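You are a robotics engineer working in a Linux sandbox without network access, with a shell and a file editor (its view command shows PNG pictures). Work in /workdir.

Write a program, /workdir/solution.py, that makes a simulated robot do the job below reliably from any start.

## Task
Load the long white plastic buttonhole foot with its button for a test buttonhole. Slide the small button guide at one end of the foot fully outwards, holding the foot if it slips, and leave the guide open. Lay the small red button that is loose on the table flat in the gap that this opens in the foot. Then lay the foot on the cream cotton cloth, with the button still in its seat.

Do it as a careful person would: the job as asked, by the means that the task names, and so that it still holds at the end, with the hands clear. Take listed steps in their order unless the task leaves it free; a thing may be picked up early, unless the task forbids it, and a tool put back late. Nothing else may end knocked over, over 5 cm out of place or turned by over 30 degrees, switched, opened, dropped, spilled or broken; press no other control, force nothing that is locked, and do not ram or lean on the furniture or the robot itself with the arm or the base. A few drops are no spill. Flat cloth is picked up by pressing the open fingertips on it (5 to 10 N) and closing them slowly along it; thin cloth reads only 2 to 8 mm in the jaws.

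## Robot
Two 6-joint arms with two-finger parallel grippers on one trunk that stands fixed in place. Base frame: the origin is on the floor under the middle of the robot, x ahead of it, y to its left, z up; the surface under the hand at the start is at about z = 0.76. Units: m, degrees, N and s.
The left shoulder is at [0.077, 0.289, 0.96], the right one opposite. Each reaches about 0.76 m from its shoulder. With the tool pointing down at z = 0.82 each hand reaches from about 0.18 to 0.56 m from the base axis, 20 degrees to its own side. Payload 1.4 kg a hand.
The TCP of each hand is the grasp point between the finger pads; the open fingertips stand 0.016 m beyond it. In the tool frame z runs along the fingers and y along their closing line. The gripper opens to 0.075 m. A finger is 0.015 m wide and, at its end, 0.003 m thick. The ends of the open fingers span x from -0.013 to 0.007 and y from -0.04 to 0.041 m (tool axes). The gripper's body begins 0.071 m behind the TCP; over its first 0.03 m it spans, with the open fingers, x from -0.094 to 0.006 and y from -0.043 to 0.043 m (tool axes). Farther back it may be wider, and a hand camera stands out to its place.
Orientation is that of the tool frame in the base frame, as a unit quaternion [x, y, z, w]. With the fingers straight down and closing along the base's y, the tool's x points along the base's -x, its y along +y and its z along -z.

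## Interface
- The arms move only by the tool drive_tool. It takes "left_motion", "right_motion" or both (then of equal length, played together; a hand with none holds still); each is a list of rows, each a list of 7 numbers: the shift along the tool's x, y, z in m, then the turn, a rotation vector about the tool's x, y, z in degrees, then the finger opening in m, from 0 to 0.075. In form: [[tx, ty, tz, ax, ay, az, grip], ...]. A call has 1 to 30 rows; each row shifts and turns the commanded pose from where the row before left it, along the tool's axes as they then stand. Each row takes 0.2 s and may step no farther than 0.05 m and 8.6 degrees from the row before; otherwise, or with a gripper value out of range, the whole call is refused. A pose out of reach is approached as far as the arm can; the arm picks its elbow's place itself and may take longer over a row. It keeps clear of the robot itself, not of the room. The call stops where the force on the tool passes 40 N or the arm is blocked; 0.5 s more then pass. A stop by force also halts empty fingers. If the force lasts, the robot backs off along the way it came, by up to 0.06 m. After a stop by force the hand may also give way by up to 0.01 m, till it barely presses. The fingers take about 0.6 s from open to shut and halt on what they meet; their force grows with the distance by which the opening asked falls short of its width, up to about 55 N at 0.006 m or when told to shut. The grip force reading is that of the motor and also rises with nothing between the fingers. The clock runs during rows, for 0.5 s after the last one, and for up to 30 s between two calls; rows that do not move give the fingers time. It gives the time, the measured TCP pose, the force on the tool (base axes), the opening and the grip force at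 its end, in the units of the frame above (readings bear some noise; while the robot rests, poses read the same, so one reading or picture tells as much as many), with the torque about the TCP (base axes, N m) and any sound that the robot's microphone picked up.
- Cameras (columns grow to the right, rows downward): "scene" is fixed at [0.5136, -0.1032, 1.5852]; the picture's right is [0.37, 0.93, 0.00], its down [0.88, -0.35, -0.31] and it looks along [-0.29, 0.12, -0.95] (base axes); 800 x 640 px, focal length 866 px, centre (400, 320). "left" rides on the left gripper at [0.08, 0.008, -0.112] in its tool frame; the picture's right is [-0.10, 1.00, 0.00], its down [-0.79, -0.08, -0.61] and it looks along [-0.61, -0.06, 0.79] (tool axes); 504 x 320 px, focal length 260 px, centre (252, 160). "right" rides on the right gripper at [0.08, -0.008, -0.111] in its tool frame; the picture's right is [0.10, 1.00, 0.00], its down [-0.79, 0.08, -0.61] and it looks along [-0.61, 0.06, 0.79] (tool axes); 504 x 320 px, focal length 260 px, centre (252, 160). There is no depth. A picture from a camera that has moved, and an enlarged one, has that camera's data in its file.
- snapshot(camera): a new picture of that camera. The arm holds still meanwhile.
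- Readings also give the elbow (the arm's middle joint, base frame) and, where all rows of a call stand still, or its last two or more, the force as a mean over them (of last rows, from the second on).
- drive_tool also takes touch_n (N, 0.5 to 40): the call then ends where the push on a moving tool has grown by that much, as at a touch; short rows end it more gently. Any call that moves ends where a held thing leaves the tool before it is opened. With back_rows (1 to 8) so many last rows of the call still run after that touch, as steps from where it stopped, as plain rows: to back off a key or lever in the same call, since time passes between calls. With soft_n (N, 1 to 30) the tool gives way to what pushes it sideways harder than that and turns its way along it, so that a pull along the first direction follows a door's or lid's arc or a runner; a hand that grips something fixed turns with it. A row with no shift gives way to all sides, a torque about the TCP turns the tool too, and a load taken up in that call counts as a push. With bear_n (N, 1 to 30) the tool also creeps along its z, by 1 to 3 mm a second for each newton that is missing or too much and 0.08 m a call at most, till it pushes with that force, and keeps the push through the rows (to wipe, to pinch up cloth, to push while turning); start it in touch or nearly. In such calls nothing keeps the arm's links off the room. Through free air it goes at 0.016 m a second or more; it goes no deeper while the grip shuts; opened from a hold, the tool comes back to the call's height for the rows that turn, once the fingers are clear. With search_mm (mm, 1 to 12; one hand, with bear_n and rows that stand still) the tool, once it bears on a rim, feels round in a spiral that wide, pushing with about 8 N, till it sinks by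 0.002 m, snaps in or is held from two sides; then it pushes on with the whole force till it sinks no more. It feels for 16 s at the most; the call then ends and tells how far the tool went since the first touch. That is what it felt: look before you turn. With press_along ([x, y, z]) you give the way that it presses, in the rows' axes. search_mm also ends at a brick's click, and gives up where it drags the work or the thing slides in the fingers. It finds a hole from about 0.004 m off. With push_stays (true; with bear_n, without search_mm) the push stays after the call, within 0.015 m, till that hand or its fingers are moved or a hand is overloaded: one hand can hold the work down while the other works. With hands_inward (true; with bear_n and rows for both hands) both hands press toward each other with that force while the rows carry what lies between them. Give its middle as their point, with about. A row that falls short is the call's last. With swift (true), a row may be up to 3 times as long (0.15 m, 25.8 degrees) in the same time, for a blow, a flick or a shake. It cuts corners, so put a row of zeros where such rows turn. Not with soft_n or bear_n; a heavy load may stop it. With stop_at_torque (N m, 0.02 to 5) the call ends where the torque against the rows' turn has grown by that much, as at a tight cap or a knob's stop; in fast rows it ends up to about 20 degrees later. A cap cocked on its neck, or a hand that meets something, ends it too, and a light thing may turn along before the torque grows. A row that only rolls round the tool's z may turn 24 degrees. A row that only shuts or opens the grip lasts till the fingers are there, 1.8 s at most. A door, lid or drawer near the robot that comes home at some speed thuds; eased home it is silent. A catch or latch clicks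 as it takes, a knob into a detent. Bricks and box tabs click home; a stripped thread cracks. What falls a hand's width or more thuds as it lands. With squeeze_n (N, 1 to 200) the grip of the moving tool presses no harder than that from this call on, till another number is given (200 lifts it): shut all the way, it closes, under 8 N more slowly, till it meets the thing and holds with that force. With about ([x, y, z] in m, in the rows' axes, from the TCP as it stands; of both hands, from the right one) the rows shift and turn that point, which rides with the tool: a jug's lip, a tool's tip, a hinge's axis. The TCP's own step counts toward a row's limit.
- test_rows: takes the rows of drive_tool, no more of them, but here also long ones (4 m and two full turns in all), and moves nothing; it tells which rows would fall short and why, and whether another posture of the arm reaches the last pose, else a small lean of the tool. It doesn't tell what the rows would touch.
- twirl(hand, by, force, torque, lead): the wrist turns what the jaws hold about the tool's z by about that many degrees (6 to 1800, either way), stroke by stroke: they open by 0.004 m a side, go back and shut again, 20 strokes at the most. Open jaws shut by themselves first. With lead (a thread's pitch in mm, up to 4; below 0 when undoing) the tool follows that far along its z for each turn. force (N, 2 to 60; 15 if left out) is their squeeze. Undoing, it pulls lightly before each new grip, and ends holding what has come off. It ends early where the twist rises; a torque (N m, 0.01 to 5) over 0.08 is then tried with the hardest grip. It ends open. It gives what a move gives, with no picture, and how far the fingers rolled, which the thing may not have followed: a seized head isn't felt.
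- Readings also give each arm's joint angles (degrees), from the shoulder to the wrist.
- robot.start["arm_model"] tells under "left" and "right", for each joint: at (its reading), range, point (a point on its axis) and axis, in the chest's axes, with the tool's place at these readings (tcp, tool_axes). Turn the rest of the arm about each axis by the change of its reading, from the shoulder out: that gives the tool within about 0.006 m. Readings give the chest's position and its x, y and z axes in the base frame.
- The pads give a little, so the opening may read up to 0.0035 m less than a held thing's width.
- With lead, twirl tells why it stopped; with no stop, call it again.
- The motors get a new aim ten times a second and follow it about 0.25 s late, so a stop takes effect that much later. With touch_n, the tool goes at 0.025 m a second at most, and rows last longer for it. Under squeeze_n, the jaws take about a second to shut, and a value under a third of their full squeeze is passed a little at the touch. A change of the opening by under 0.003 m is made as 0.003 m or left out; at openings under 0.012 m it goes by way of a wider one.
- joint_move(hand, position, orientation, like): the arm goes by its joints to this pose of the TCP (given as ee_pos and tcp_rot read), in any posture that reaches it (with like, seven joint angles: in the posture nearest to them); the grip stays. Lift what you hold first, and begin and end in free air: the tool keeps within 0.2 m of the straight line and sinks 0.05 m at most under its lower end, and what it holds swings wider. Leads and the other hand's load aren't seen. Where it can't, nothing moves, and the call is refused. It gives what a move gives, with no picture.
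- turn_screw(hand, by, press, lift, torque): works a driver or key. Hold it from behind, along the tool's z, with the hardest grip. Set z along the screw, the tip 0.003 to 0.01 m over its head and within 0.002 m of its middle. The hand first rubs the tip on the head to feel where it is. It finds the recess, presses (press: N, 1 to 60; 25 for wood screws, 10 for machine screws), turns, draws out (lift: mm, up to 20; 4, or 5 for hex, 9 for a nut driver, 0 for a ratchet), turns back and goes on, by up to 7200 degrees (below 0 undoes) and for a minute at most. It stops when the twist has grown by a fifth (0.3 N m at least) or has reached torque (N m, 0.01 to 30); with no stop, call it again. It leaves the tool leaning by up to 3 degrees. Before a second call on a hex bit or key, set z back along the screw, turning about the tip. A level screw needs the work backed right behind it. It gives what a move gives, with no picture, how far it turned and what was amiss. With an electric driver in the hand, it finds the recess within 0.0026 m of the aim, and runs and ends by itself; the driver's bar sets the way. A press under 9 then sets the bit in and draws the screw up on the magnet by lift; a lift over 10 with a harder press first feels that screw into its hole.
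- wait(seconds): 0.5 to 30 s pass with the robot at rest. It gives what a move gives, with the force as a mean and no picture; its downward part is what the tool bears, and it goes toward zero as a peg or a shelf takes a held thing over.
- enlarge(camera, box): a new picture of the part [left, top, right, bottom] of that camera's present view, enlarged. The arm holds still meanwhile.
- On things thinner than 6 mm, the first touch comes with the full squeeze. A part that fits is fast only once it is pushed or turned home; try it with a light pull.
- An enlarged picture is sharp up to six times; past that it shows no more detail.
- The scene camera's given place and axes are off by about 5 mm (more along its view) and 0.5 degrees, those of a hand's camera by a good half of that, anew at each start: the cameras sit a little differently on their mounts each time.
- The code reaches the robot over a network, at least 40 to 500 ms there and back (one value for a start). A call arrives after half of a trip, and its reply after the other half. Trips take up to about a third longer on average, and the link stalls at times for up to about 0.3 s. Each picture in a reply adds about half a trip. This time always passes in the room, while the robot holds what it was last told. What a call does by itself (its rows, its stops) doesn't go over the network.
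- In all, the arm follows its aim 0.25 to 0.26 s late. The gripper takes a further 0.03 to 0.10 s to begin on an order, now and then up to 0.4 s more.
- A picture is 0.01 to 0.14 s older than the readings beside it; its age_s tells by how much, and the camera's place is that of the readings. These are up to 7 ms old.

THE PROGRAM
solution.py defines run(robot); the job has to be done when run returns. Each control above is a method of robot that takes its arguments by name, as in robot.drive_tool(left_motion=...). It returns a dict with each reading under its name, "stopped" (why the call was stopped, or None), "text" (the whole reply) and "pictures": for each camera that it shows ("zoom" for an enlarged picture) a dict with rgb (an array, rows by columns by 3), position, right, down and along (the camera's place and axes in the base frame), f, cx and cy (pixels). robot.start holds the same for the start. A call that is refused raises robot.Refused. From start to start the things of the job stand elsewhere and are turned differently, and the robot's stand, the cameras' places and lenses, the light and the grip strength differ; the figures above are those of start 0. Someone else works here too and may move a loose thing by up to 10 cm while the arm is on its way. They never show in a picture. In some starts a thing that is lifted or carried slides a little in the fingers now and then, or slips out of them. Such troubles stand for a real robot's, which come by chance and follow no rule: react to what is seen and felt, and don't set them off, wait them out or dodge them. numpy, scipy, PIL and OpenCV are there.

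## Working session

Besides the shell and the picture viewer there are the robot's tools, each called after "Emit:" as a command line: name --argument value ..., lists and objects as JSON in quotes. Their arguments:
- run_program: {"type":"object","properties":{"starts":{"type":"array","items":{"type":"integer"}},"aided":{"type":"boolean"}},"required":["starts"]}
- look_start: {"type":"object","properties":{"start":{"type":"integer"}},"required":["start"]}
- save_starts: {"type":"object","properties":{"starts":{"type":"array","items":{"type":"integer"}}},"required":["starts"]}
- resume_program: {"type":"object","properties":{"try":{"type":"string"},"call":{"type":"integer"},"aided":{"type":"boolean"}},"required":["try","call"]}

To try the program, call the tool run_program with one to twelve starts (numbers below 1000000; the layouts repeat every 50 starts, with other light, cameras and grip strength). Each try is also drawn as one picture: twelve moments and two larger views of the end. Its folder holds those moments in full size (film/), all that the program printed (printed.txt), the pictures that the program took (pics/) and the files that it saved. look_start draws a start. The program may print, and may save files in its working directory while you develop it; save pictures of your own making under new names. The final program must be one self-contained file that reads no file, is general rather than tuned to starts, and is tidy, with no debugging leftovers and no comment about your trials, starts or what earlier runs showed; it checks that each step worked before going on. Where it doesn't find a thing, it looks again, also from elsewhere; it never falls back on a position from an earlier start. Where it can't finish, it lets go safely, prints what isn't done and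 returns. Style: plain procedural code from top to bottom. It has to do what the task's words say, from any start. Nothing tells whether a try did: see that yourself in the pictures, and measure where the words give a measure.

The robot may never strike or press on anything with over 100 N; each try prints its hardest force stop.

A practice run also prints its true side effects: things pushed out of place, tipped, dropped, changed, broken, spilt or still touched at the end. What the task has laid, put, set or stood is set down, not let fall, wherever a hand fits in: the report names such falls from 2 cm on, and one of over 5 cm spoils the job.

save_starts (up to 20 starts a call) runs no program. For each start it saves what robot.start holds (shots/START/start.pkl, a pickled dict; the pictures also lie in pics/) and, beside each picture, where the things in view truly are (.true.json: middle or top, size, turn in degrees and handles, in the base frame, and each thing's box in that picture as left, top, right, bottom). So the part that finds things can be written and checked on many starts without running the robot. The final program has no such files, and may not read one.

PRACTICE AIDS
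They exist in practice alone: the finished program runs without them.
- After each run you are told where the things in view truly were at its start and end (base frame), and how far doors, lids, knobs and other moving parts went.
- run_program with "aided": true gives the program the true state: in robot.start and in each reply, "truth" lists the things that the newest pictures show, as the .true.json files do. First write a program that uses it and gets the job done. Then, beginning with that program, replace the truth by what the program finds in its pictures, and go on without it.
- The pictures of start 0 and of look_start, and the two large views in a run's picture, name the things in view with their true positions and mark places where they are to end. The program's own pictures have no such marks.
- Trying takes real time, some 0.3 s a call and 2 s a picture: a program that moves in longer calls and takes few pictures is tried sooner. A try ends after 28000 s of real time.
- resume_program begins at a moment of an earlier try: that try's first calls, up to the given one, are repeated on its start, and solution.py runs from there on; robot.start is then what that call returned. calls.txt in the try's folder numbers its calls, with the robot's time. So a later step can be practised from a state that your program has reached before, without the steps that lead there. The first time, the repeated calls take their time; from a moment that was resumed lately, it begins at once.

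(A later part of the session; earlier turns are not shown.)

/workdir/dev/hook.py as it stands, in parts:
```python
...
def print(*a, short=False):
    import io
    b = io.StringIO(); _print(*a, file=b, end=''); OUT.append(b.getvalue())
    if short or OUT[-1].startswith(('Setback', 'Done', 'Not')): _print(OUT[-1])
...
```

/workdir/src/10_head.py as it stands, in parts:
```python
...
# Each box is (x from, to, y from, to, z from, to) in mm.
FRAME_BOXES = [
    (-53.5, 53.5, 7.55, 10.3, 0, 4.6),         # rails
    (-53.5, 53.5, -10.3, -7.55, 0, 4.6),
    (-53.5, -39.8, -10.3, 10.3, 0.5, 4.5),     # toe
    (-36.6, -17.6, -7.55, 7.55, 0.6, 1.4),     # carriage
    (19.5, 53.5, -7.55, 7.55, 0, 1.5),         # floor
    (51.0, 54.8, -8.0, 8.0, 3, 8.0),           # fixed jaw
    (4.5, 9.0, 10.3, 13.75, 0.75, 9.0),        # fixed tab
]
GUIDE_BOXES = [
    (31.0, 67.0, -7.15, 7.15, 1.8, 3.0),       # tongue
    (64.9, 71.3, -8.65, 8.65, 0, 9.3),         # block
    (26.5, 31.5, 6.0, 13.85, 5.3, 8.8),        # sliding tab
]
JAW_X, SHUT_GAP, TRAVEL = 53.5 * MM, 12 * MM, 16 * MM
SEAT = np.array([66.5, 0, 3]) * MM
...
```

```bash
cd /workdir; cat src/30_see.py src/40_close.py src/50_foot.py
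```

```text
# ---------------------------------------------------------------- pictures

def camera_axes(picture):
    return np.column_stack([picture["right"], picture["down"], picture["along"]])


def project(picture, points):
    local = (np.asarray(points) - picture["position"]) @ camera_axes(picture)
    depth = np.maximum(local[..., 2:], 1e-3)
    return picture["f"] * local[..., :2] / depth + [picture["cx"], picture["cy"]]


def in_frame(picture, pixels, border=0):
    height, width = picture["rgb"].shape[:2]
    return ((pixels > border) & (pixels < [width - border, height - border])).all(-1)


def top_view(picture, image, centre, half, cell):
    """The image as seen from straight above, round a point: values, validity, cell centres."""
    steps = np.arange(-round(half / cell), round(half / cell) + 1) * cell
    grid = centre + np.stack([*np.meshgrid(steps, steps), np.zeros((len(steps),) * 2)], -1)
    pixels = project(picture, grid)
    shrink = cell * picture["f"] / np.linalg.norm(centre - picture["position"])
    image = cv2.GaussianBlur(np.float32(image), (0, 0), max(0.4 * shrink, 0.3))
    view = cv2.remap(image, np.float32(pixels - 0.5), None, cv2.INTER_LINEAR)
    valid = in_frame(picture, pixels, 1)
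    if "hidden" in picture:
        valid &= cv2.remap(picture["hidden"], np.float32(pixels), None, cv2.INTER_NEAREST) == 0
    return view, valid, grid


def stencil(rectangles, yaw, half, cell):
    """The share of each cell that is covered by rectangles (x from, to, y from, to)."""
    size, fine = 2 * round(half / cell) + 1, 4
    mask = np.zeros((size * fine, size * fine), np.uint8)
    for x0, x1, y0, y1 in rectangles:
        corners = np.array([[x0, y0], [x1, y0], [x1, y1], [x0, y1]]) @ turn(UP * yaw)[:2, :2].T
        pixels = (corners / cell + size / 2) * fine - 0.5
        cv2.fillConvexPoly(mask, np.int32(np.round(pixels * 16)), 1, shift=4)
    return cv2.resize(np.float32(mask), (size, size), interpolation=cv2.INTER_AREA)


def correlate(image, kernel):
    return cv2.filter2D(np.float32(image), -1, kernel, borderType=cv2.BORDER_CONSTANT)


def match_shape(view, valid, shape, around):
    """Normalised correlation of a shape, within its surround, over the valid cells."""
    seen = view * valid
    count = np.maximum(correlate(valid, around), 1)
    area, total = correlate(valid, shape), correlate(seen, around)
    shape_spread = correlate(valid, shape ** 2) - area ** 2 / count
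    view_spread = correlate(seen ** 2, around) - total ** 2 / count
    score = (correlate(seen, shape) - area * total / count) / np.sqrt(
        np.maximum(shape_spread, 1e-3) * (np.maximum(view_spread, 0) + 100 * count))
    return score * np.clip(area / (0.75 * shape.sum()), 0, 1)


def find_cloth(picture, centre, half):
    """The cream cloth's middle, heading and brightness, or None."""
    cell = 3 * MM
    view, valid, grid = top_view(picture, picture["rgb"], centre, half, cell)
    red, green, blue = np.moveaxis(view + 1, -1, 0)
    cream = green * ((blue < 1.03 * green) & (blue > 0.68 * green) & (red < 1.25 * green))
    inner = np.outer(CLOTH_SIZE, [-0.5, 0.5])
    outer = inner + [-0.018, 0.018]
    best = (0.0, None, 0.0)
    for yaw in np.arange(-90, 90, 3) * DEG:
        score = match_shape(cream, valid, stencil([inner.ravel()], yaw, 0.125, cell),
                            stencil([outer.ravel()], yaw, 0.125, cell))
        if score.max() > best[0]:
            best = (score.max(), grid.reshape(-1, 3)[score.argmax()], yaw)
    score, middle, yaw = best
    if score < 0.7:
        return None
    inside = valid & (np.linalg.norm(grid - middle, axis=-1) < 0.055)
    return {"at": middle, "yaw": yaw, "score": score, "brightness": np.median(green[inside])}


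def foot_boxes(slide):
    guide = np.array(GUIDE_BOXES) * MM + [slide, slide, 0, 0, 0, 0]
    return np.vstack([np.array(FRAME_BOXES) * MM, guide]).reshape(-1, 3, 2)


def match_foot(picture, centre, half, yaws, slides):
    """The best matches of the foot's plan, one for each yaw and slide: (score, place, yaw, slide)."""
    cell = 1.5 * MM
    view, valid, grid = top_view(picture, picture["rgb"][..., 2], centre + 3 * MM * UP,
                                 half + 0.1, cell)
    disc = cv2.getStructuringElement(cv2.MORPH_ELLIPSE, (23, 23))
    ground = cv2.morphologyEx(np.float32(np.where(valid, view, 255)), cv2.MORPH_OPEN, disc)
    view = np.clip((view - ground) * 200 / np.maximum(270 - ground, 60), 0, None)
    allowed = np.abs(grid - centre)[..., :2].max(-1) <= half
    found = []
    for yaw, slide in itertools.product(yaws, slides):
        shape = stencil(foot_boxes(slide)[:, :2].reshape(-1, 4), yaw, 0.1, cell)
        around = stencil([(-0.061, 0.096, -0.018, 0.02)], yaw, 0.1, cell)
        score = match_shape(view, valid, cv2.GaussianBlur(shape, (0, 0), 0.6), around) * allowed
        found.append((score.max(), grid.reshape(-1, 3)[score.argmax()] - 3 * MM * UP, yaw, slide))
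    return sorted(found, key=lambda match: -match[0])


def red_mask(rgb):
    """Where the colour is the button's red, be it in the light or in the shade."""
    red, green, blue = np.moveaxis(cv2.GaussianBlur(np.float32(rgb), (0, 0), 0.8), -1, 0)
    return np.uint8((red > 1.7 * green + 8) & (blue < 1.25 * green + 10) & (green < 1.35 * blue + 8))


def red_spots(picture, centre, half):
    """Red patches of a small button's size: (place, brightness of what lies round it)."""
    cell = 0.7 * MM
    view, valid, grid = top_view(picture, picture["rgb"], centre + 2 * MM * UP, half, cell)
    spots = []
    for contour in cv2.findContours(red_mask(view) * valid, cv2.RETR_EXTERNAL, cv2.CHAIN_APPROX_NONE)[0]:
        (column, row), radius = cv2.minEnclosingCircle(contour)
        area = cv2.contourArea(cv2.convexHull(contour)) * cell ** 2
        if 0.7 < radius * cell / BUTTON_RADIUS < 1.25 and area > 1.3 * BUTTON_RADIUS ** 2:
            place = grid[0, 0] + np.array([column, row, 0]) * cell - 2 * MM * UP
            ring = valid & (np.abs(np.linalg.norm(grid - place, axis=-1) - 0.016) < 0.004)
            spots.append((place, np.percentile(view[ring, 1], 70)))
    return spots


# ---------------------------------------------------------------- close looks

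def enlarge(robot, camera, whole, points, border):
    """An enlarged picture round some points, as placed by a whole picture of that camera."""
    size = np.array(whole["rgb"].shape[1::-1])
    pixels = project(whole, points).clip(0, size)
    low, high = pixels.min(0) - border, pixels.max(0) + border
    span = np.round(size * np.clip(((high - low) / size).max(), 1 / 6, 1))
    corner = np.clip(np.round((low + high - span) / 2), 0, size - span)
    box = [int(value) for value in (*corner, *(corner + span))]
    return dict(robot.enlarge(camera=camera, box=box)["pictures"]["zoom"])


def placed(picture, tip, axes, mount):
    """The picture with the camera's place that follows from a tool pose and a mount."""
    right, down, along = (axes @ mount[1]).T
    return dict(picture, position=tip + axes @ mount[0], right=right, down=down, along=along)


def rays(picture, pixels):
    flat = (np.asarray(pixels, float) - [picture["cx"], picture["cy"]]) / picture["f"]
    return np.concatenate([flat, np.ones_like(flat[..., :1])], -1) @ camera_axes(picture).T


def hand_picture(hand, round_about=None):
    """A new picture of the hand's camera, whole or enlarged, with the gripper marked as hidden."""
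    robot, name, tip, axes = hand["robot"], hand["name"], hand["tip"], true_axes(hand)
    if round_about is None:
        picture = robot.snapshot(camera=name)["pictures"][name]
    else:
        whole = placed(hand["lens"], tip, axes, hand["mount"])
        picture = enlarge(robot, name, whole, [round_about], 36)
    picture = placed(picture, tip, axes, hand["mount"])
    hidden = np.zeros(picture["rgb"].shape[:2], np.uint8)
    hidden[max(0, int(picture["cy"] + 0.3 * picture["f"])):] = 1
    for side, hull in itertools.product((-1, 1), FINGER_HULLS):
        corners = (np.array(hull) * MM + [0, hand["gap"] / 2, 0]) * [1, side, 1]
        pixels = project(picture, tip + corners @ axes.T)
        cv2.fillConvexPoly(hidden, cv2.convexHull(np.int32(pixels)), 1)
    return dict(picture, hidden=hidden)


def fingertip_corner(picture, outline_pixels, gap, side):
    """Where a finger's outer edge meets its end, if that is on this outline; in the tool's frame."""
    ray = rays(picture, outline_pixels[in_frame(picture, outline_pixels, 2)])
    edge = picture["position"] + ray * (FINGER_CORNER[0] - picture["position"][0]) / ray[:, :1]
    out, along = side * edge[:, 1] - gap / 2 - FINGER_CORNER[1], edge[:, 2]
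    near = (np.abs(out) < min(0.011, gap / 2 + 0.002)) & (np.abs(along) < 0.022)
    if near.sum() < 100:
        return None
    end = along[near].max()
    apex = out[near & (along > end - 0.5 * MM)].mean()
    flank = (out > apex) & (out < apex + 6 * MM) & (along < end - 4 * MM) & (along > end - 14 * MM)
    if flank.sum() < 50 or end > 0.018:
        return None
    line = np.polyfit(along[flank] - end, out[flank], 1)
    if np.std(np.polyval(line, along[flank] - end) - out[flank]) > 0.1 * MM:
        return None
    return [FINGER_CORNER[0], side * (gap / 2 + FINGER_CORNER[1] + line[1]), end]


def fingertip_pixels(picture, gap):
    """Both fingertips' corners in a picture that is placed in the tool's frame, or None."""
    grey = cv2.GaussianBlur(cv2.resize(np.float32(picture["rgb"][..., 1]), None, fx=3, fy=3,
                                       interpolation=cv2.INTER_CUBIC), (0, 0), 1.5)
    dark = np.uint8(grey < (np.percentile(grey, 3) + np.percentile(grey, 65)) / 2)
    outlines = [(contour[:, 0] + 0.5) / 3
                for contour in cv2.findContours(dark, cv2.RETR_EXTERNAL, cv2.CHAIN_APPROX_NONE)[0]]
    corners = [corner for side in (-1, 1) for pixels in outlines
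               if (corner := fingertip_corner(picture, pixels, gap, side))]
    return project(picture, corners) if len(corners) == 2 else None


def fit_mount(hand, sightings):
    """The camera's place on the hand from (picture, gap, fingertip corners), or None."""
    def mount(change):
        return hand["mount"][0] + change[:3] * MM, hand["mount"][1] @ turn(change[3:] * DEG)

    def misses(change):
        found = [change[:3] / 5, change[3:] / 0.4]
        for picture, gap, pixels in sightings:
            corners = (FINGER_CORNER + [0, gap / 2, 0]) * [[1, -1, 1], [1, 1, 1]]
            in_tool = placed(picture, np.zeros(3), np.eye(3), mount(change))
            found.append((project(in_tool, corners) - pixels).ravel() / 0.3)
        return np.concatenate(found)

    result = least_squares(misses, np.zeros(6))
    return mount(result.x) if np.abs(result.fun).max() < 4 else None


# ---------------------------------------------------------------- measuring the foot

def outline(boxes, eye):
    """Points on the outline of a set of boxes as seen from the eye: box, point, outward normal."""
    found = []
    for index, box in enumerate(boxes):
        for a in range(3):
            i, j = (a + 1) % 3, (a + 2) % 3
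            steps = np.arange(box[a, 0] + 1.2 * MM, box[a, 1] - 1.2 * MM, 0.7 * MM)
            for si, sj in itertools.product((0, 1), (0, 1)):
                if ((eye[i] > box[i, si]) == si) == ((eye[j] > box[j, sj]) == sj):
                    continue
                points, outward = np.zeros((len(steps), 3)), np.zeros(3)
                points[:, a], points[:, i], points[:, j] = steps, box[i, si], box[j, sj]
                outward[i], outward[j] = si - 0.5, sj - 0.5
                normals = np.cross(np.eye(3)[a], points - eye)
                normals *= (np.sign(normals @ outward) / np.linalg.norm(normals, axis=1))[:, None]
                found.append(np.column_stack([np.full(len(steps), index), points, normals]))
    found = np.vstack(found)
    for beside in (0.2 * MM, 1 * MM):
        ray = found[:, 1:4] + beside * found[:, 4:] - eye
        reach = (boxes - eye[:, None]) / (ray[:, None, :, None] + 1e-12)
        found = found[(reach.min(3).max(2) >= reach.max(3).min(2)).all(1)]
    return found[:, 0].astype(int), found[:, 1:4], found[:, 4:]


def find_edges(picture, image, points, normals, reach):
    """The bright-to-dark edge nearest each point, along its normal: pixel, direction, usable."""
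    pixels = project(picture, points)
    across = project(picture, points + 0.1 * MM * normals) - pixels
    scale = np.linalg.norm(across, axis=1)
    across /= scale[:, None]
    span = max(2.5, reach / (0.1 * MM) * np.median(scale))
    steps = np.arange(-span - 1.5, span + 1.6, 0.5)
    probes = pixels[:, None] + steps[:, None] * across[:, None] - 0.5
    profiles = map_coordinates(image, [probes[..., 1], probes[..., 0]], order=1, mode="nearest")
    fall = -2 * gaussian_filter1d(profiles, 1.6, axis=1, order=1)
    peak = (fall * np.exp(-0.5 * (steps / span) ** 2)).argmax(1).clip(1, len(steps) - 2)
    before, top, after = (fall[np.arange(len(peak)), peak + k] for k in (-1, 0, 1))
    offset = steps[peak] + 0.25 * np.clip(
        (before - after) / np.minimum(before - 2 * top + after, -1e-6), -2, 2)
    visible = in_frame(picture, pixels, 4)
    if "hidden" in picture:
        visible &= map_coordinates(picture["hidden"], pixels.T[::-1], order=0, mode="nearest") == 0
    return pixels + offset[:, None] * across, across, visible, top > 5


def on_foot(foot, points):
    """Points of the foot's own frame in the base frame."""
    return foot["at"] + np.asarray(points) @ turn(UP * foot["yaw"]).T


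def in_foot(foot, point):
    return turn(-UP * foot["yaw"]) @ (point - foot["at"])


def fit_foot(picture, foot, pivot, tilt_trust, doubt):
    """Fit the foot's outline to a picture, from a guess whose height and slide are off by doubt.

    The picture may be tilted about the pivot. The result tells that tilt, how far it can be
    trusted, and the share of the outline of the frame and of the guide that the picture bears out.
    """
    image = np.float32(picture["rgb"][..., 2])
    picture = dict(picture, hidden=picture.get("hidden", 0) | cv2.dilate(red_mask(picture["rgb"]),
                                                                         np.ones((7, 7))))
    guess = np.array([*foot["at"], foot["yaw"], foot["slide"], 0, 0, 0])
    weights = np.diag(1 / np.array([0.01, 0.01, doubt, 3 * DEG, doubt, 1, 1, 0.15]))
    weights[5:7, 5:7] = np.linalg.cholesky(tilt_trust).T

    def axes_and_origin(state):
        tilt = turn([*state[5:7], 0])
        return tilt @ turn(UP * state[3]), pivot + tilt @ (state[:3] - pivot)

    def misses(state):
        axes, origin = axes_and_origin(state)
        moved = points + np.outer(on_guide, [state[4] - slide, 0, 0])
        return ((project(picture, moved @ axes.T + origin) - edges) * across).sum(1) + state[7]

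    state = guess
    for reach in np.array([3, 2, 1, 0.7]) * MM:
        (axes, origin), slide = axes_and_origin(state), state[4]
        box, points, normals = outline(foot_boxes(slide), axes.T @ (picture["position"] - origin))
        on_guide = box >= len(FRAME_BOXES)
        edges, across, visible, sharp = find_edges(picture, image, points @ axes.T + origin,
                                                   normals @ axes.T, reach)
        if (visible & sharp).sum() < 40:
            return None
        scale = picture["f"] / np.linalg.norm(picture["position"] - origin)
        for _ in range(2):
            weight = visible * sharp / (1 + (misses(state) / (0.3 * reach * scale)) ** 2) ** 0.5
            result = least_squares(
                lambda s: np.r_[misses(s) * weight / (0.8 * MM * scale), weights @ (s - guess)],
                state, x_scale=[MM, MM, MM, DEG, MM, DEG, DEG, 0.3], max_nfev=8)
            state = result.x
    borne = sharp & (np.abs(misses(state)) < 0.5 * MM * scale)
    shares = [(borne & part).sum() / max(part.sum(), 20)
              for part in (visible & ~on_guide, visible & on_guide)]
    spread = np.linalg.inv(result.jac.T @ result.jac)[5:7, 5:7]
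    return {"at": state[:3], "yaw": state[3], "slide": state[4], "tilt": np.r_[state[5:7], 0],
            "tilt_trust": np.linalg.inv(spread + np.eye(2) * (0.5 * DEG) ** 2),
            "frame_share": shares[0], "guide_share": shares[1]}


def fit_button(picture, guess, doubt):
    """Fit the button's outline to the red patch nearest a guess of its underside's middle.

    Its height is off by doubt. Gives its place, or None if there is no such patch.
    """
    outlines = [contour[:, 0] + 0.5 for contour in cv2.findContours(
        red_mask(picture["rgb"]), cv2.RETR_EXTERNAL, cv2.CHAIN_APPROX_NONE)[0]]
    radius = BUTTON_RADIUS * picture["f"] / np.linalg.norm(guess - picture["position"])
    outlines = [o for o in outlines if 0.6 < cv2.minEnclosingCircle(np.float32(o))[1] / radius < 1.4]
    if not outlines:
        return None
    patch = min(outlines, key=lambda o: np.linalg.norm(o.mean(0) - project(picture, guess)))
    ways = np.array([heading(angle) for angle in np.arange(0, 360, 5) * DEG])
    rims = np.vstack([ways * BUTTON_RADIUS + UP * share * BUTTON_HEIGHT for share in (0.1, 0.9)])
    extents = (patch @ ways[:, :2].T).max(0) + 0.5

    def misses(state):
        model = (project(picture, state[:3] + rims) @ ways[:, :2].T).max(0)
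        return (model - extents) / radius + state[3]

    ray = rays(picture, patch.mean(0))
    start = picture["position"] + ray * (guess[2] - picture["position"][2]) / ray[2]
    state = least_squares(lambda s: np.r_[misses(s) / 0.03, (s[2] - guess[2]) / doubt, s[3] / 0.03],
                          np.r_[start, 0], loss="soft_l1", x_scale=[MM, MM, MM, 0.03]).x
    return state[:3] if np.percentile(np.abs(misses(state)), 70) + abs(state[3]) / 3 < 0.1 else None
```

```bash
cd /workdir; cat src/60_survey.py src/70_steps.py src/80_run.py; cat dev/hook.py dev/lib.py
```

```text
# ---------------------------------------------------------------- surveying the table

def search_foot(picture, centre, half, yaws, slides, pivot=None, tilt_trust=None):
    """Match the foot's plan, then fit its outline to the best matches. Gives the foot, or None."""
    tilt_trust = np.eye(2) / (1 * DEG) ** 2 if tilt_trust is None else tilt_trust
    matches = match_foot(picture, centre, half, yaws, slides)
    for score, at, yaw, slide in matches[:3]:
        foot = fit_foot(picture, {"at": at, "yaw": yaw, "slide": slide},
                        at if pivot is None else pivot, tilt_trust, 6 * MM)
        if score > 0.35 and foot and foot["frame_share"] > 0.6 and foot["guide_share"] > 0.4:
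            return foot
    return None


def survey_foot(robot, picture):
    """The foot in a picture of the scene camera, measured in an enlarged one."""
    matches = match_foot(picture, WORK_MIDDLE, WORK_HALF,
                         np.arange(0, 180, 6) * DEG, [TRAVEL / 2])
    tried = []
    for score, at, yaw, _ in matches:
        if score < 0.3 or len(tried) == 3:
            break
        if any(np.linalg.norm(at - place) < 0.02 for place in tried):
            continue
        tried.append(at)
        ends = at + np.outer([-0.11, 0.11], heading(yaw))
        zoom = enlarge(robot, "scene", picture, ends, 25)
        yaws = yaw + np.array([-6, -3, 0, 3, 6, 174, 177, 180, 183, 186]) * DEG
        foot = search_foot(zoom, at, 0.04, yaws, np.linspace(0, TRAVEL, 5))
        if foot:
            return foot, zoom
    return None, None


def on_table(picture, point):
    """Where the line of sight through a point meets the table."""
    ray = point - picture["position"]
    return picture["position"] + ray * (TABLE - picture["position"][2]) / ray[2]


def is_seated(foot, button):
    x, y, _ = in_foot(foot, button)
    room = SHUT_GAP + foot["slide"] - 2 * BUTTON_RADIUS
    return abs(x - JAW_X - BUTTON_RADIUS - room / 2) < room / 2 + 0.5 * MM and abs(y) < 4 * MM


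def survey(robot):
    """The cloth, the foot and the loose button as the scene camera shows them."""
    picture = robot.snapshot(camera="scene")["pictures"]["scene"]
    cloth = find_cloth(picture, WORK_MIDDLE, WORK_HALF + 0.1)
    if cloth is None:
        raise Setback("the cloth is not in sight")
    foot, zoom = survey_foot(robot, picture)
    if foot is None:
        raise Setback("the foot is not in sight")
    scene = {"picture": picture, "cloth": cloth, "button": None, "seated": False}
    button = fit_button(zoom, on_foot(foot, SEAT), 1 * MM)
    scene["seated"] = button is not None and is_seated(foot, button)
    scene["foot"] = dict(foot, at=on_table(picture, foot["at"]))
    if not scene["seated"]:
        spots = [place for place, surround in red_spots(picture, WORK_MIDDLE, WORK_HALF)
                 if surround < 0.6 * cloth["brightness"] or is_over_cloth(cloth, place, -0.02)
                 or np.linalg.norm(place - scene["foot"]["at"]) < 0.1]
        for place in sorted(spots, key=lambda spot: np.linalg.norm(spot - scene["foot"]["at"])):
            if fit_button(enlarge(robot, "scene", picture, [place], 0), place, 3 * MM) is not None:
                scene["button"] = place
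                break
    return scene


def is_over_cloth(cloth, points, border):
    local = (np.asarray(points) - cloth["at"]) @ turn(UP * cloth["yaw"])
    return (np.abs(local[..., :2]) < CLOTH_SIZE / 2 - border).all()


# ---------------------------------------------------------------- bringing a hand to things

def choose_pose(hands, stops, most_lean, shifted=False):
    """The hand and lean that reach each stop, a (place, yaws), and the yaw to take at each."""
    options = []
    for hand, lean in itertools.product(hands, np.arange(0, most_lean + 1, 5) * DEG):
        def room(place, yaw):
            tip = place + (0 if shifted else hand["shift"])
            return min(leeway(hand, tip + UP * height, pointing_down(yaw, lean))
                       for height in (0, 0.025))
        chosen = [max(yaws, key=lambda yaw: min(room(place, yaw), 25)
                      + 3 * np.cos(yaw - outward(hand, place))) for place, yaws in stops]
        least = min(room(place, yaw) for (place, _), yaw in zip(stops, chosen))
        wanted = 5 if shifted else 20
        if least > 0:
            cost = lean / DEG + 1.5 * max(0, wanted - least) - 4 * hand["calibrated"] - least / 100
            options.append((cost, hand, lean, chosen))
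    return min(options, key=lambda option: option[0])[1:] if options else None


def travel(hand, tip, axes, grip=OPEN):
    """Take the empty hand to a pose by way of free air."""
    if np.linalg.norm((tip - hand["tip"])[:2]) > 0.04:
        rise(hand, 0.05)
        move(hand, [*tip[:2], max(tip[2], TABLE + hand["shift"][2] + 0.05)], axes, grip)
    if not is_near(hand, tip, 1 * MM, 1 * MM) or hand["grip"] != grip:
        move(hand, tip, axes, grip)


def watch(hand, place, height, ahead, turn_by=0.0, grip=OPEN):
    """Hold the hand over a place, so that it shows that many radians ahead of the fingers' line."""
    yaw = outward(hand, place) + turn_by
    for lean in np.arange(0, 46, 5) * DEG:
        axes = pointing_down(yaw, lean)
        tip = place + height * (UP - np.tan(lean + ahead) * heading(yaw))
        if leeway(hand, tip, axes) > 5:
            travel(hand, tip, axes, grip)
            return True
    return False


def calibrate(hand, cloth):
    """Find where the camera really sits, from the dark fingertips against the light cloth."""
    if hand["calibrated"]:
        return
    for place in cloth["at"] + np.array([[0, 0, 0], [-0.025, 0.02, 0], [-0.025, -0.02, 0], [0.02, 0, 0]]):
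        if not watch(hand, place - 0.012 * heading(outward(hand, place)), 0.035, 32 * DEG, grip=0.038):
            continue
        sightings = []
        for grip in (0.038, 0.016):
            set_grip(hand, grip)
            in_tool = placed(hand["lens"], np.zeros(3), np.eye(3), hand["mount"])
            zoom = enlarge(hand["robot"], hand["name"], in_tool,
                           [[0.006, -0.036, 0], [0.006, 0.036, 0]], 8)
            pixels = fingertip_pixels(placed(zoom, np.zeros(3), np.eye(3), hand["mount"]), hand["gap"])
            sightings.append((zoom, hand["gap"], pixels))
        mount = all(pixels is not None for *_, pixels in sightings) and fit_mount(hand, sightings)
        if mount:
            hand["mount"], hand["calibrated"] = mount, True
            return
    raise Setback(f"the {hand['name']} fingertips do not show against the cloth")


def look_at_foot(hand, foot, from_above=False):
    """The foot as this hand's camera shows it now.

    Seen whole from above, its lying level also tells the skew of the hand's readings.
    """
    picture, base = hand_picture(hand), turn(UP * hand["joints"][0])
    trust = base[:2, :2] @ hand["skew_trust"] @ base[:2, :2].T
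    seen = None if from_above else fit_foot(picture, foot, hand["tip"], 4 * trust, 1 * MM)
    if seen is None or seen["frame_share"] < 0.65:
        seen = search_foot(picture, foot["at"], 0.035, foot["yaw"] + np.arange(-15, 16, 3) * DEG,
                           [foot["slide"]], hand["tip"], trust)
    if seen is None:
        raise Setback("the foot is no longer where it was")
    if from_above:
        hand["skew"] = hand["skew"] - base.T @ seen["tilt"]
        hand["skew_trust"] = base[:2, :2].T @ seen["tilt_trust"] @ base[:2, :2]
    return seen


def find_foot(hand, scene):
    """Look at the foot from two sides; this also tells how the hand's readings are shifted."""
    calibrate(hand, scene["cloth"])
    foot = dict(scene["foot"], at=scene["foot"]["at"] + hand["shift"])
    looks = 0
    for turn_by in np.array([-40, 40, 0]) * DEG:
        if looks < 2 and watch(hand, on_foot(foot, [0.012, 0, 0]), 0.06, -10 * DEG, turn_by):
            foot, looks = look_at_foot(hand, foot, from_above=True), looks + 1
    if not looks:
        raise Setback(f"the {hand['name']} hand cannot get over the foot")
    shift = foot["at"] - scene["foot"]["at"]
    hand["shift"] = shift if np.linalg.norm(shift) < 0.03 else np.r_[hand["shift"][:2], shift[2]]
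    return foot


def hover(hand, foot, spot, turn_by, lean, grip):
    """Bring the tip to a spot of the foot's frame by sight. Gives the foot as last seen."""
    for _ in range(5):
        tip, axes = on_foot(foot, spot), pointing_down(foot["yaw"] + turn_by, lean)
        if leeway(hand, tip, axes) < -3:
            raise Setback("the foot lies out of this hand's reach")
        if not is_near(hand, tip, 4 * MM, 4 * MM) or angle_between(axes, true_axes(hand)) > 2 * DEG:
            move(hand, tip, axes, grip, step=0.012)
        settle(hand, tip)
        foot = look_at_foot(hand, foot)
        axes = pointing_down(foot["yaw"] + turn_by, lean)
        if (is_near(hand, on_foot(foot, spot), 1.3 * MM, 2.5 * MM)
                and angle_between(axes, true_axes(hand)) < 3 * DEG):
            return foot
    raise Setback("the hand does not come to rest over the foot")


def angle_between(axes, other):
    return np.linalg.norm(turn_of(axes.T @ other))


def touch_down(hand, tip, newtons):
    """Lower the tip to where it should touch, and press lightly."""
    move(hand, tip - 1 * MM * UP, step=3 * MM)
    press_down(hand, newtons)


def let_go(hand):
    """Set down whatever the hand holds, open the fingers a little and rise."""
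    if hand["load"]:
        hand["load"] = None
        touch_down(hand, np.r_[hand["tip"][:2], TABLE + hand["shift"][2]], 2)
        relax(hand)
        set_grip(hand, hand["gap"] + 0.012)
    rise(hand, 0.03, step=8 * MM)


# ---------------------------------------------------------------- the steps of the job

def across(foot):
    return [foot["yaw"], foot["yaw"] + np.pi]


def lengthwise(foot):
    return [foot["yaw"] + np.pi / 2, foot["yaw"] - np.pi / 2]


def open_guide(hand, scene):
    """Spread the fingertips in the gap: one holds the fixed jaw, the other slides the guide out."""
    foot = find_foot(hand, scene)
    middle = np.array([JAW_X + (SHUT_GAP + foot["slide"]) / 2, 0, 0])
    pose = choose_pose([hand], [(on_foot(foot, middle), lengthwise(foot))], 15, shifted=True)
    if pose is None:
        raise Setback("the guide lies out of this hand's reach")
    _, lean, (yaw,) = pose
    turn_by, inside = yaw - foot["yaw"], middle + UP * (4.2 * MM + 6 * MM * np.sin(lean))
    travel(hand, on_foot(foot, middle + 0.03 * UP), pointing_down(yaw, lean), 0.0)
    foot = look_at_foot(hand, foot)
    for _ in range(4):
        foot = hover(hand, foot, inside + 9 * MM * UP, turn_by, lean, 0.0)
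        move(hand, on_foot(foot, inside), step=2.5 * MM)
        settle(hand, on_foot(foot, inside), 1.5 * MM, 1.2 * MM, tries=3)
        foot = look_at_foot(hand, foot)
        miss = in_foot(foot, hand["tip"]) - inside
        note("in gap", miss * 1000)
        if (np.abs(miss) < [4 * MM, 2.5 * MM, 2 * MM]).all():
            break
        move(hand, hand["tip"] + 10 * MM * UP, step=4 * MM)
    else:
        raise Setback("the fingertips do not get into the gap")
    for grip in (0.008, 0.013, 0.017, 0.021, 0.024):
        set_grip(hand, grip)
        note_grip(hand)
    set_grip(hand, 0.014)
    rise(hand, 0.03, step=5 * MM)


def look_at_button(hand, guess, doubt):
    button = fit_button(hand_picture(hand, guess), guess, doubt)
    if button is None:
        raise Setback("the button is no longer where it was")
    return button


def pick_button(hand, scene, yaw, lean):
    """Pinch the button by its rim, the fingertips resting on the table."""
    button, axes = scene["button"] + hand["shift"], pointing_down(yaw, lean)
    travel(hand, button + 0.03 * UP + 0.02 * heading(yaw), axes, 0.034)
    button = fit_button(hand_picture(hand), button, 2 * MM)
    if button is None or np.linalg.norm(button - scene["button"] - hand["shift"]) > 0.03:
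        raise Setback("the button is no longer where it was")
    # A leaning fingertip is lowest at its rear corner, so that corner has to meet the rim.
    pinch = min(lean / (15 * DEG), 1) * 3 * MM * heading(yaw) + 6 * MM * np.sin(lean) * UP
    for _ in range(4):
        move(hand, button + pinch + 9 * MM * UP, axes, step=0.01)
        settle(hand, button + pinch + 9 * MM * UP, 1 * MM, 2.5 * MM)
        button = look_at_button(hand, button, 2 * MM)
        if not is_near(hand, button + pinch + 9 * MM * UP, 2.5 * MM, 5 * MM):
            continue
        touch_down(hand, button + pinch, 3)
        button = look_at_button(hand, np.r_[button[:2], hand["tip"][2] - pinch[2]], 1 * MM)
        miss = turn(-UP * yaw) @ (hand["tip"] - button - pinch)
        note("at button", miss * 1000)
        if (np.abs(miss) < [2.5 * MM, 5 * MM, 1.5 * MM]).all():
            break
        move(hand, hand["tip"] + 9 * MM * UP, step=4 * MM)
    else:
        raise Setback("the fingertips do not get round the button")
    set_grip(hand, 0.0, squeeze=15)
    note_grip(hand)
    if not 0.0105 < hand["gap"] < 0.0165:
        set_grip(hand, 0.03)
        raise Setback("the fingers did not close on the button")
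    hand["load"] = "button"
    under = true_axes(hand).T @ (button - hand["tip"]) * [1, 0, 1]
    move(hand, hand["tip"] + CARRY_HEIGHT * UP, step=4 * MM)
    return held_button(hand, under)


def held_button(hand, under):
    """The middle of the held button's underside, in the tool's frame."""
    axes = true_axes(hand)
    guess = hand["tip"] + axes @ under
    button = fit_button(hand_picture(hand, guess), guess, 0.7 * MM) if hand["gap"] > 0.009 else None
    if button is None or np.linalg.norm(button - guess) > 6 * MM:
        hand["load"] = hand["load"] if hand["gap"] > 0.002 else None
        raise Setback("the button has slipped in the fingers")
    note("held", axes.T @ (button - hand["tip"]) * 1000)
    return axes.T @ (button - hand["tip"])


def seat_button(hand, scene):
    """Take the loose button to the open gap and set it down there."""
    foot = find_foot(hand, scene)
    pose = choose_pose([hand], [(scene["button"] + hand["shift"], clear_yaws(scene)),
                                (on_foot(foot, SEAT), across(foot))], 15, shifted=True)
    if pose is None:
        raise Setback("the button or its seat lies out of this hand's reach")
    _, lean, (pick_yaw, yaw) = pose
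    under = pick_button(hand, scene, pick_yaw, lean)
    turn_by = yaw - foot["yaw"]
    for _ in range(4):
        spot = SEAT - pointing_down(turn_by, lean) @ under
        foot = hover(hand, foot, spot + 11 * MM * UP, turn_by, lean, 0.0)
        under = held_button(hand, under)
        spot = SEAT - pointing_down(turn_by, lean) @ under
        if not is_near(hand, on_foot(foot, spot + 11 * MM * UP), 2 * MM, 4 * MM):
            continue
        touch_down(hand, on_foot(foot, spot), 1.5)
        foot, under = look_at_foot(hand, foot), held_button(hand, under)
        miss = in_foot(foot, hand["tip"] + true_axes(hand) @ under) - SEAT
        note("at seat", miss * 1000)
        if (np.abs(miss) < [4 * MM, 2 * MM, 4 * MM]).all():
            break
        move(hand, hand["tip"] + 11 * MM * UP, step=4 * MM)
    else:
        raise Setback("the button does not get into its seat")
    relax(hand)
    hand["load"] = None
    set_grip(hand, 0.019, squeeze=15)
    set_grip(hand, 0.028)
    rise(hand, 0.03, step=5 * MM)


def clear_yaws(scene):
    """The yaws at which open fingers come down round the button without meeting the foot."""
    yaws = np.arange(0, 360, 15) * DEG
    fingers = np.array(list(itertools.product((-7, 0, 7), (-22, -12, 12, 22), [0]))) * MM

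    def clearance(yaw):
        local = np.array([in_foot(scene["foot"], scene["button"] + finger)
                          for finger in fingers @ turn(UP * yaw).T])
        return min((np.abs(local[:, :2] - [0.017, 0.002]) - [0.071, 0.012]).max(1).min(), 5 * MM)

    best = max(map(clearance, yaws))
    return [yaw for yaw in yaws if clearance(yaw) > best - 1 * MM]


def carry_options(hands, foot, goals, shifted=False):
    """The best hand, lean, hold on the rails, turn of the hand and goal for moving the foot."""
    options = []
    for hand, lean, hold, turn_by, (rank, goal) in itertools.product(
            hands, np.arange(0, 36, 5) * DEG, HOLDS, (0, np.pi), enumerate(goals)):
        least = min(leeway(hand, on_foot(pose, [hold, 0, height]) + (0 if shifted else hand["shift"]),
                           pointing_down(pose["yaw"] + turn_by, lean))
                    for pose in (foot, goal) for height in (0, CARRY_HEIGHT))
        if least > 0:
            cost = (lean / DEG + 1.5 * max(0, (5 if shifted else 20) - least) - 4 * hand["calibrated"]
                    + 2 * abs(wrap(goal["yaw"] - foot["yaw"])) + 100 * abs(hold - 0.017))
            options.append((cost, hand, lean, hold, turn_by, goal))
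    return min(options, key=lambda option: option[0])[1:] if options else None


def carry_foot(hand, scene, foot, goals):
    """Grip the foot across its rails, carry it low and level, and set it down at a goal."""
    plan = carry_options([hand], foot, goals, shifted=True)
    if plan is None:
        raise Setback("the foot or its goal lies out of this hand's reach")
    _, lean, hold, turn_by, goal = plan
    note("carry", lean / DEG, hold, turn_by)
    spot = np.array([hold, 0, 6 * MM * np.sin(lean)])
    travel(hand, on_foot(foot, spot + 0.03 * UP), pointing_down(foot["yaw"] + turn_by, lean), 0.042)
    foot = look_at_foot(hand, foot)
    foot = hover(hand, foot, spot + 12 * MM * UP, turn_by, lean, 0.042)
    touch_down(hand, on_foot(foot, spot), 2)
    foot = look_at_foot(hand, foot)
    miss = in_foot(foot, hand["tip"]) - spot
    note("at rails", miss * 1000)
    if (np.abs(miss) > [6 * MM, 4 * MM, 4 * MM]).any():
        raise Setback("the fingertips do not get round the rails")
    for grip in (0.032, 0.026):
        set_grip(hand, grip)
    set_grip(hand, 0.0, squeeze=20)
    note_grip(hand)
    if not 0.016 < hand["gap"] < 0.022:
        set_grip(hand, 0.04)
        raise Setback("the fingers did not close on the rails")
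    hand["load"] = "foot"
    spot, axes = in_foot(foot, hand["tip"]) * [1, 0, 1], true_axes(hand)
    axes = turn(UP * (goal["yaw"] + turn_by - yaw_of(axes))) @ axes
    move(hand, hand["tip"] + CARRY_HEIGHT * UP, step=3 * MM)
    move(hand, on_foot(goal, spot + CARRY_HEIGHT * UP), axes, step=8 * MM, angle_step=3 * DEG)
    if hand["gap"] < 0.016:
        hand["load"] = None
        raise Setback("the foot has slipped out of the fingers")
    settle(hand, on_foot(goal, spot + CARRY_HEIGHT * UP), 3 * MM, 4 * MM, tries=2)
    touch_down(hand, on_foot(goal, spot), 2)
    relax(hand)
    hand["load"] = None
    set_grip(hand, 0.025, squeeze=20)
    set_grip(hand, 0.036)
    rise(hand, 0.03, step=5 * MM)


def cloth_goals(cloth):
    """The open foot's places in the middle of the cloth, along its diagonals."""
    yaws = cloth["yaw"] + np.array([40, 140, 220, 320]) * DEG
    return [{"at": cloth["at"] - 0.017 * heading(yaw), "yaw": yaw} for yaw in yaws]


def lay_foot(hand, scene):
    foot = find_foot(hand, scene)
    cloth = dict(scene["cloth"], at=scene["cloth"]["at"] + hand["shift"])
    carry_foot(hand, scene, foot, cloth_goals(cloth))


def run(robot):
    hands = [new_hand(robot, name) for name in SIDE]
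    laid = False
    for _ in range(ROUNDS):
        try:
            for hand in hands:
                let_go(hand)
                park(hand)
            scene = survey(robot)
            foot = scene["foot"]
            note_scene(scene)
            if foot["slide"] < TRAVEL - 1 * MM:
                pose = choose_pose(hands, [(on_foot(foot, SEAT), lengthwise(foot))], 15)
                open_guide(pose[0], scene)
            elif not scene["seated"]:
                laid = False
                if scene["button"] is None:
                    raise Setback("the button is not in sight")
                pose = choose_pose(hands, [(scene["button"], clear_yaws(scene)),
                                           (on_foot(foot, SEAT), across(foot))], 15)
                seat_button(pose[0], scene)
            elif not laid or not is_over_cloth(scene["cloth"], on_foot(foot, FOOT_ENDS), -0.005):
                lay_foot(carry_options(hands, foot, cloth_goals(scene["cloth"]))[0], scene)
                laid = True
            else:
                print("Done.")
                return
        except Setback as trouble:
            print("Setback:", trouble)


import pickle, sys, atexit
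np.set_printoptions(precision=1, suppress=True, linewidth=200)
LOG, OUT = [], []
_print = print
def print(*a, short=False):
    import io
    b = io.StringIO(); _print(*a, file=b, end=''); OUT.append(b.getvalue())
    if short or OUT[-1].startswith(('Setback', 'Done', 'Not')): _print(OUT[-1])
def hs(hand): return {k: (v.copy() if hasattr(v, 'copy') else v) for k, v in hand.items() if k not in ('robot', 'lens')}
def note(*a): print(*a); LOG.append(('note', a))
def note_grip(h):
    print('  grip', h['grip'], 'gap', h['gap'])
def note_scene(s):
    f = s['foot']
    print('SCENE foot', f['at']*1000, 'yaw %.1f slide %.1f shares %.2f %.2f' % (wrap(f['yaw'])/DEG, f['slide']*1000, f['frame_share'], f['guide_share']), 'button', None if s['button'] is None else s['button']*1000, 'seated', s['seated'], 'cloth', s['cloth']['at']*1000, '%.0f %.2f' % (s['cloth']['yaw']/DEG, s['cloth']['score']))
_look, _hp, _fb, _run, _ff = look_at_foot, hand_picture, fit_button, run, fit_foot
def hand_picture(hand, round_about=None):
    p = _hp(hand, round_about); LOG.append(('pic', hs(hand), p, CUR.get('truth'), CUR.get('n'))); return p
def fit_button(picture, guess, doubt):
    b = _fb(picture, guess, doubt); LOG.append(('button', picture, guess, doubt, b)); return b
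def look_at_foot(hand, foot, from_above=False):
    f = _look(hand, foot, from_above); LOG.append(('foot', f, from_above))
    print('  look', CUR['n'], hand['name'][0], 'tip in foot', in_foot(f, hand['tip'])*1000, 'moved', (f['at']-foot['at'])*1000, 'slide %.1f sh %.2f %.2f' % (f['slide']*1000, f['frame_share'], f['guide_share']), 'skew', hand['skew'][:2]/DEG)
    return f
CUR = {'n': 0}
class Spy:
    def __init__(s, r): s.r = r; s.start = r.start; s.Refused = r.Refused
    def __getattr__(s, k):
        def call(**kw):
            CUR['n'] += 1
            x = getattr(s.r, k)(**kw)
            if x.get('truth') and x.get('pictures'): CUR['truth'] = x['truth']
            if x.get('pictures') and kw.get('camera') == 'scene': LOG.append(('scene', x['pictures'], x.get('truth'), CUR['n']))
            if k == 'drive_tool':
                n = 'left' if 'left_motion' in kw else 'right'
                LOG.append(('drive', n, CUR['n'], x[n+'_ee_pos'], x[n+'_tcp_rot'], x[n+'_ft_force'], x[n+'_finger_gap'], len(kw[n+'_motion'])))
                extra = [l for l in x['text'].split('\n') if not l.startswith(('left', 'right', 'chest', 'clock')) or 'reach' in l]
                if extra: print('  TEXT', CUR['n'], extra, short=True)
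            return x
        return call
def run(robot):
    try: _run(Spy(robot))
    finally:
        open('full.txt', 'w').write('\n'.join(OUT) + '\n'); pickle.dump(LOG, open('log.pkl', 'wb'))
import glob, pickle, sys, json, time
exec(''.join(open(f).read() for f in sorted(glob.glob('/workdir/src/[1-8]*.py'))))
np.set_printoptions(precision=2, suppress=True, linewidth=200)
from PIL import Image
def thing(r, name):
    r = r['truth'] if isinstance(r, dict) else r
    return [t for t in r if t['name']==name]
def loadpic(f):
    d=json.load(open(f.replace('.png','.json')))
    d={k:(np.array(v) if isinstance(v,list) else v) for k,v in d.items()}
    d['rgb']=np.array(Image.open(f).convert('RGB')); return d
def log(run): return pickle.load(open(f'/workdir/runs/{run}/log.pkl','rb'))
```

```bash
cd /workdir; python - <<'E'
import re
s=open('src/10_head.py').read()
a=s.index('FRAME_BOXES = ['); b=s.index('JAW_X, SHUT_GAP')
s=s[:a]+'''FRAME_BOXES = [
    (-53.5, 53.5, 7.55, 10.4, 0, 4.7),         # rails
    (-53.5, 53.5, -10.4, -7.55, 0, 4.7),
    (-53.5, -39.7, -10.3, 10.3, 0.8, 4.5),     # toe
    (-36.6, -17.6, -7.55, 7.55, 0.7, 1.6),     # carriage
    (19.4, 53.5, -7.55, 7.55, 0, 1.1),         # floor
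    (51.0, 54.9, -7.8, 7.8, 3, 8.2),           # fixed jaw
    (4.55, 8.75, 10.4, 13.95, 0.6, 8.75),      # fixed tab
]
GUIDE_BOXES = [
    (31.0, 67.1, -7.25, 7.25, 1.65, 2.85),     # tongue
    (64.8, 71.55, -8.75, 8.75, 0, 8.9),        # block
    (26.6, 31.5, 6.0, 14.0, 5.1, 8.6),         # sliding tab
]
'''+s[b:]
open('src/10_head.py','w').write(s)
E
cat dev/t.py | head -60; ls shots/0 shots/0/pics; ls runs; ls runs/014 runs/014/* | head -40
```

```text
exec(open('dev/lib.py').read())
L=log('014_start4')
e=[e for e in L if e[0]=='pic'][-1]; f,tint=[e for e in L if e[0]=='foot'][-1][1:]; h,p=e[1],e[2]
print(tint,h['skew']/DEG)
m=match_foot(p,whiteness(p,tint),f['at'],0.035,f['yaw']+np.arange(-15,16,3)*DEG,[0])
print(m[0],f['at'],f['yaw'])
g=fit_foot(p,tint,dict(at=m[0][1],yaw=m[0][2],slide=0),h['tip'],np.eye(2)/DEG**2,0.006); print({k:v for k,v in g.items() if k!='tilt_trust'})
rgb=p['rgb'].astype(float); px=rgb[75:110,100:320].reshape(-1,3); px=px[px[:,1]>170]; print('foot',np.median(px[:,2]/px[:,1]),'cloth',np.median(rgb[170:190,120:220,2]/rgb[170:190,120:220,1]))
st=pickle.load(open('shots/18/start.pkl','rb')); ax=Rotation.from_quat(st['left_tcp_rot']).as_matrix(); tip=st['left_ee_pos']+ax@TIP; P=st['pictures']['left']
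mount=(ax.T@(P['position']-tip),ax.T@camera_axes(P)); S=[]
for n,g in (('019',0.045),('022',0.016)):
    z=loadpic(f'runs/014_start18/pics/{n}_zoom.png'); c=fingertip_corners(placed(z,np.zeros(3),np.eye(3),mount),g); print(c); S.append((z,g,c))
shots/0:
pics
start.pkl

shots/0/pics:
000_left.json
000_left.png
000_left.true.json
000_right.json
000_right.png
000_right.true.json
000_scene.json
000_scene.png
000_scene.true.json
003_start0
004_start1
005_start20
006_start0
006_start20
007_start20
007_start28
007_start4
008_start28
009_start28
010_start28
011_start28
012_start20
013_start0
013_start13
013_start7
014_start18
014_start4ls: cannot access 'runs/014': No such file or directory
ls: cannot access 'runs/014/*': No such file or directory
```

```bash
cd /workdir; cat dev/u.py | head -40; cat > dev/t.py <<'E'
exec(open('dev/lib.py').read())
bad=0
t0=time.time()
for s in range(40):
    st=pickle.load(open(f'shots/{s}/start.pkl','rb')); p=st['pictures']['scene']
    tr=json.load(open(f'shots/{s}/pics/000_scene.true.json'))
    if s==0: print(tr if isinstance(tr,list) else tr.keys())
    break
E
python dev/t.py | cut -c1-2500
```

```text
exec(open('/workdir/dev/base.py').read())
import json
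from PIL import Image
def loadpic(f):
    d=json.load(open(f.replace('.png','.json')))
    d={k:(np.array(v) if isinstance(v,list) else v) for k,v in d.items()}
    d['rgb']=np.array(Image.open(f).convert('RGB')); return d
def rectify(pic,o,ex,ey,xr,yr,res=0.1e-3,grid=0.005):
    xs=np.arange(xr[0],xr[1],res); ys=np.arange(yr[1],yr[0],-res)
    X,Y=np.meshgrid(xs,ys); P=np.array(o)+X[...,None]*np.array(ex)+Y[...,None]*np.array(ey)
    U=(proj(pic,P)-0.5).astype(np.float32)
    im=cv2.remap(pic['rgb'],U[...,0],U[...,1],cv2.INTER_CUBIC)
    if grid:
        ov=im.copy()
        for x in np.arange(np.ceil(xr[0]/grid)*grid,xr[1],grid):
            c=int(round((x-xr[0])/res)); cv2.line(ov,(c,0),(c,im.shape[0]),(0,160,255),1); cv2.putText(im,'%d'%round(x*1000),(c+2,12),0,0.4,(0,255,0))
        for y in np.arange(np.ceil(yr[0]/grid)*grid,yr[1],grid):
            c=int(round((yr[1]-y)/res)); cv2.line(ov,(0,c),(im.shape[1],c),(0,160,255),1); cv2.putText(im,'%d'%round(y*1000),(2,c-2),0,0.4,(0,255,0))
        im=cv2.addWeighted(im,0.7,ov,0.3,0)
    return im
dict_keys(['time_s', 'things'])
```

```bash
cd /workdir; cat > dev/t.py <<'E'
exec(open('dev/lib.py').read())
tr=json.load(open(f'shots/0/pics/000_scene.true.json'))['things']
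for t in tr: print({k:v for k,v in t.items() if k not in ('box',)})
E
python dev/t.py | cut -c1-300
```

```text
{'name': 'button guide plate', 'centre': [0.348, -0.084, 0.763], 'handles': [[0.345, -0.097, 0.766]], 'moves': 'slides', 'axis': [-0.15, -0.99, 0.0], 'now': 0.012, 'shut_open': [0.012, 0.028]}
{'name': 'small button', 'centre': [0.427, 0.05, 0.761], 'size': [0.015, 0.015, 0.003], 'yaw': -37.0, 'tilt': 0, 'foot_top_z': [0.76, 0.763]}
{'name': 'button seat', 'top': [0.346, -0.094, 0.763], 'size': [0.024, 0.024], 'yaw': 171.0}
{'name': 'white buttonhole foot', 'centre': [0.358, -0.03, 0.764], 'size': [0.024, 0.107, 0.009], 'yaw': 171.0, 'tilt': 0, 'foot_top_z': [0.76, 0.769]}
{'name': 'cotton sample piece', 'centre': [0.52, -0.018, 0.76], 'corners': [[0.594, -0.08, 0.761], [0.588, 0.047, 0.76], [0.441, 0.047, 0.761], [0.447, -0.081, 0.76]], 'top_z': 0.761, 'own_corners': [[0.441, 0.047, 0.761], [0.447, -0.081, 0.76], [0.594, -0.08, 0.761], [0.588, 0.047, 0.76]], 'lies_op
{'name': 'buttonhole foot carriage', 'centre': [0.36, -0.004, 0.762], 'moves': 'slides', 'axis': [-0.15, -0.99, 0.0], 'now': -0.0, 'shut_open': [0.0, 0.034]}
{'name': 'small button', 'centre': [0.46, -0.122, 0.761], 'size': [0.015, 0.015, 0.003], 'yaw': -27.0, 'tilt': 0, 'foot_top_z': [0.76, 0.763]}
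{'name': 'cloth offcut', 'centre': [0.489, 0.167, 0.761], 'corners': [[0.529, 0.142, 0.76], [0.497, 0.205, 0.76], [0.448, 0.193, 0.76], [0.48, 0.13, 0.76]], 'top_z': 0.763, 'own_corners': [[0.448, 0.193, 0.76], [0.48, 0.13, 0.76], [0.529, 0.142, 0.76], [0.497, 0.205, 0.76]], 'lies_open': 1.0}
{'name': 'lint brush', 'centre': [0.449, 0.258, 0.763], 'size': [0.103, 0.01, 0.007], 'yaw': -78.0, 'tilt': 0, 'foot_top_z': [0.76, 0.767]}
{'name': 'zigzag presser foot', 'centre': [0.514, -0.215, 0.763], 'size': [0.016, 0.031, 0.006], 'yaw': -90.0, 'tilt': 0, 'foot_top_z': [0.76, 0.766]}
{'name': 'spare bobbin', 'centre': [0.525, -0.275, 0.766], 'size': [0.02, 0.02, 0.012], 'yaw': -52.0, 'tilt': 0, 'foot_top_z': [0.76, 0.771]}
{'name': 'tailors chalk', 'centre': [0.569, 0.122, 0.763], 'size': [0.045, 0.04, 0.007], 'yaw': -64.0, 'tilt': 0, 'foot_top_z': [0.76, 0.767]}
{'name': 'thimble', 'centre': [0.53, 0.265, 0.771], 'size': [0.018, 0.017, 0.021], 'yaw': -90.0, 'tilt': 0, 'foot_top_z': [0.76, 0.781]}
{'name': 'large button', 'centre': [0.565, -0.115, 0.761], 'size': [0.02, 0.02, 0.003], 'yaw': -77.0, 'tilt': 0, 'foot_top_z': [0.76, 0.763]}
{'name': 'accessory tray', 'centre': [0.621, -0.296, 0.812], 'handles': [[0.637, -0.241, 0.827]], 'moves': 'slides', 'axis': [0.0, 1.0, 0.0], 'now': 0.0, 'shut_open': [0.0, 0.1]}
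{'name': 'small button', 'centre': [0.641, 0.165, 0.765], 'size': [0.015, 0.015, 0.003], 'yaw': -11.0, 'tilt': 0, 'foot_top_z': [0.764, 0.767]}
```

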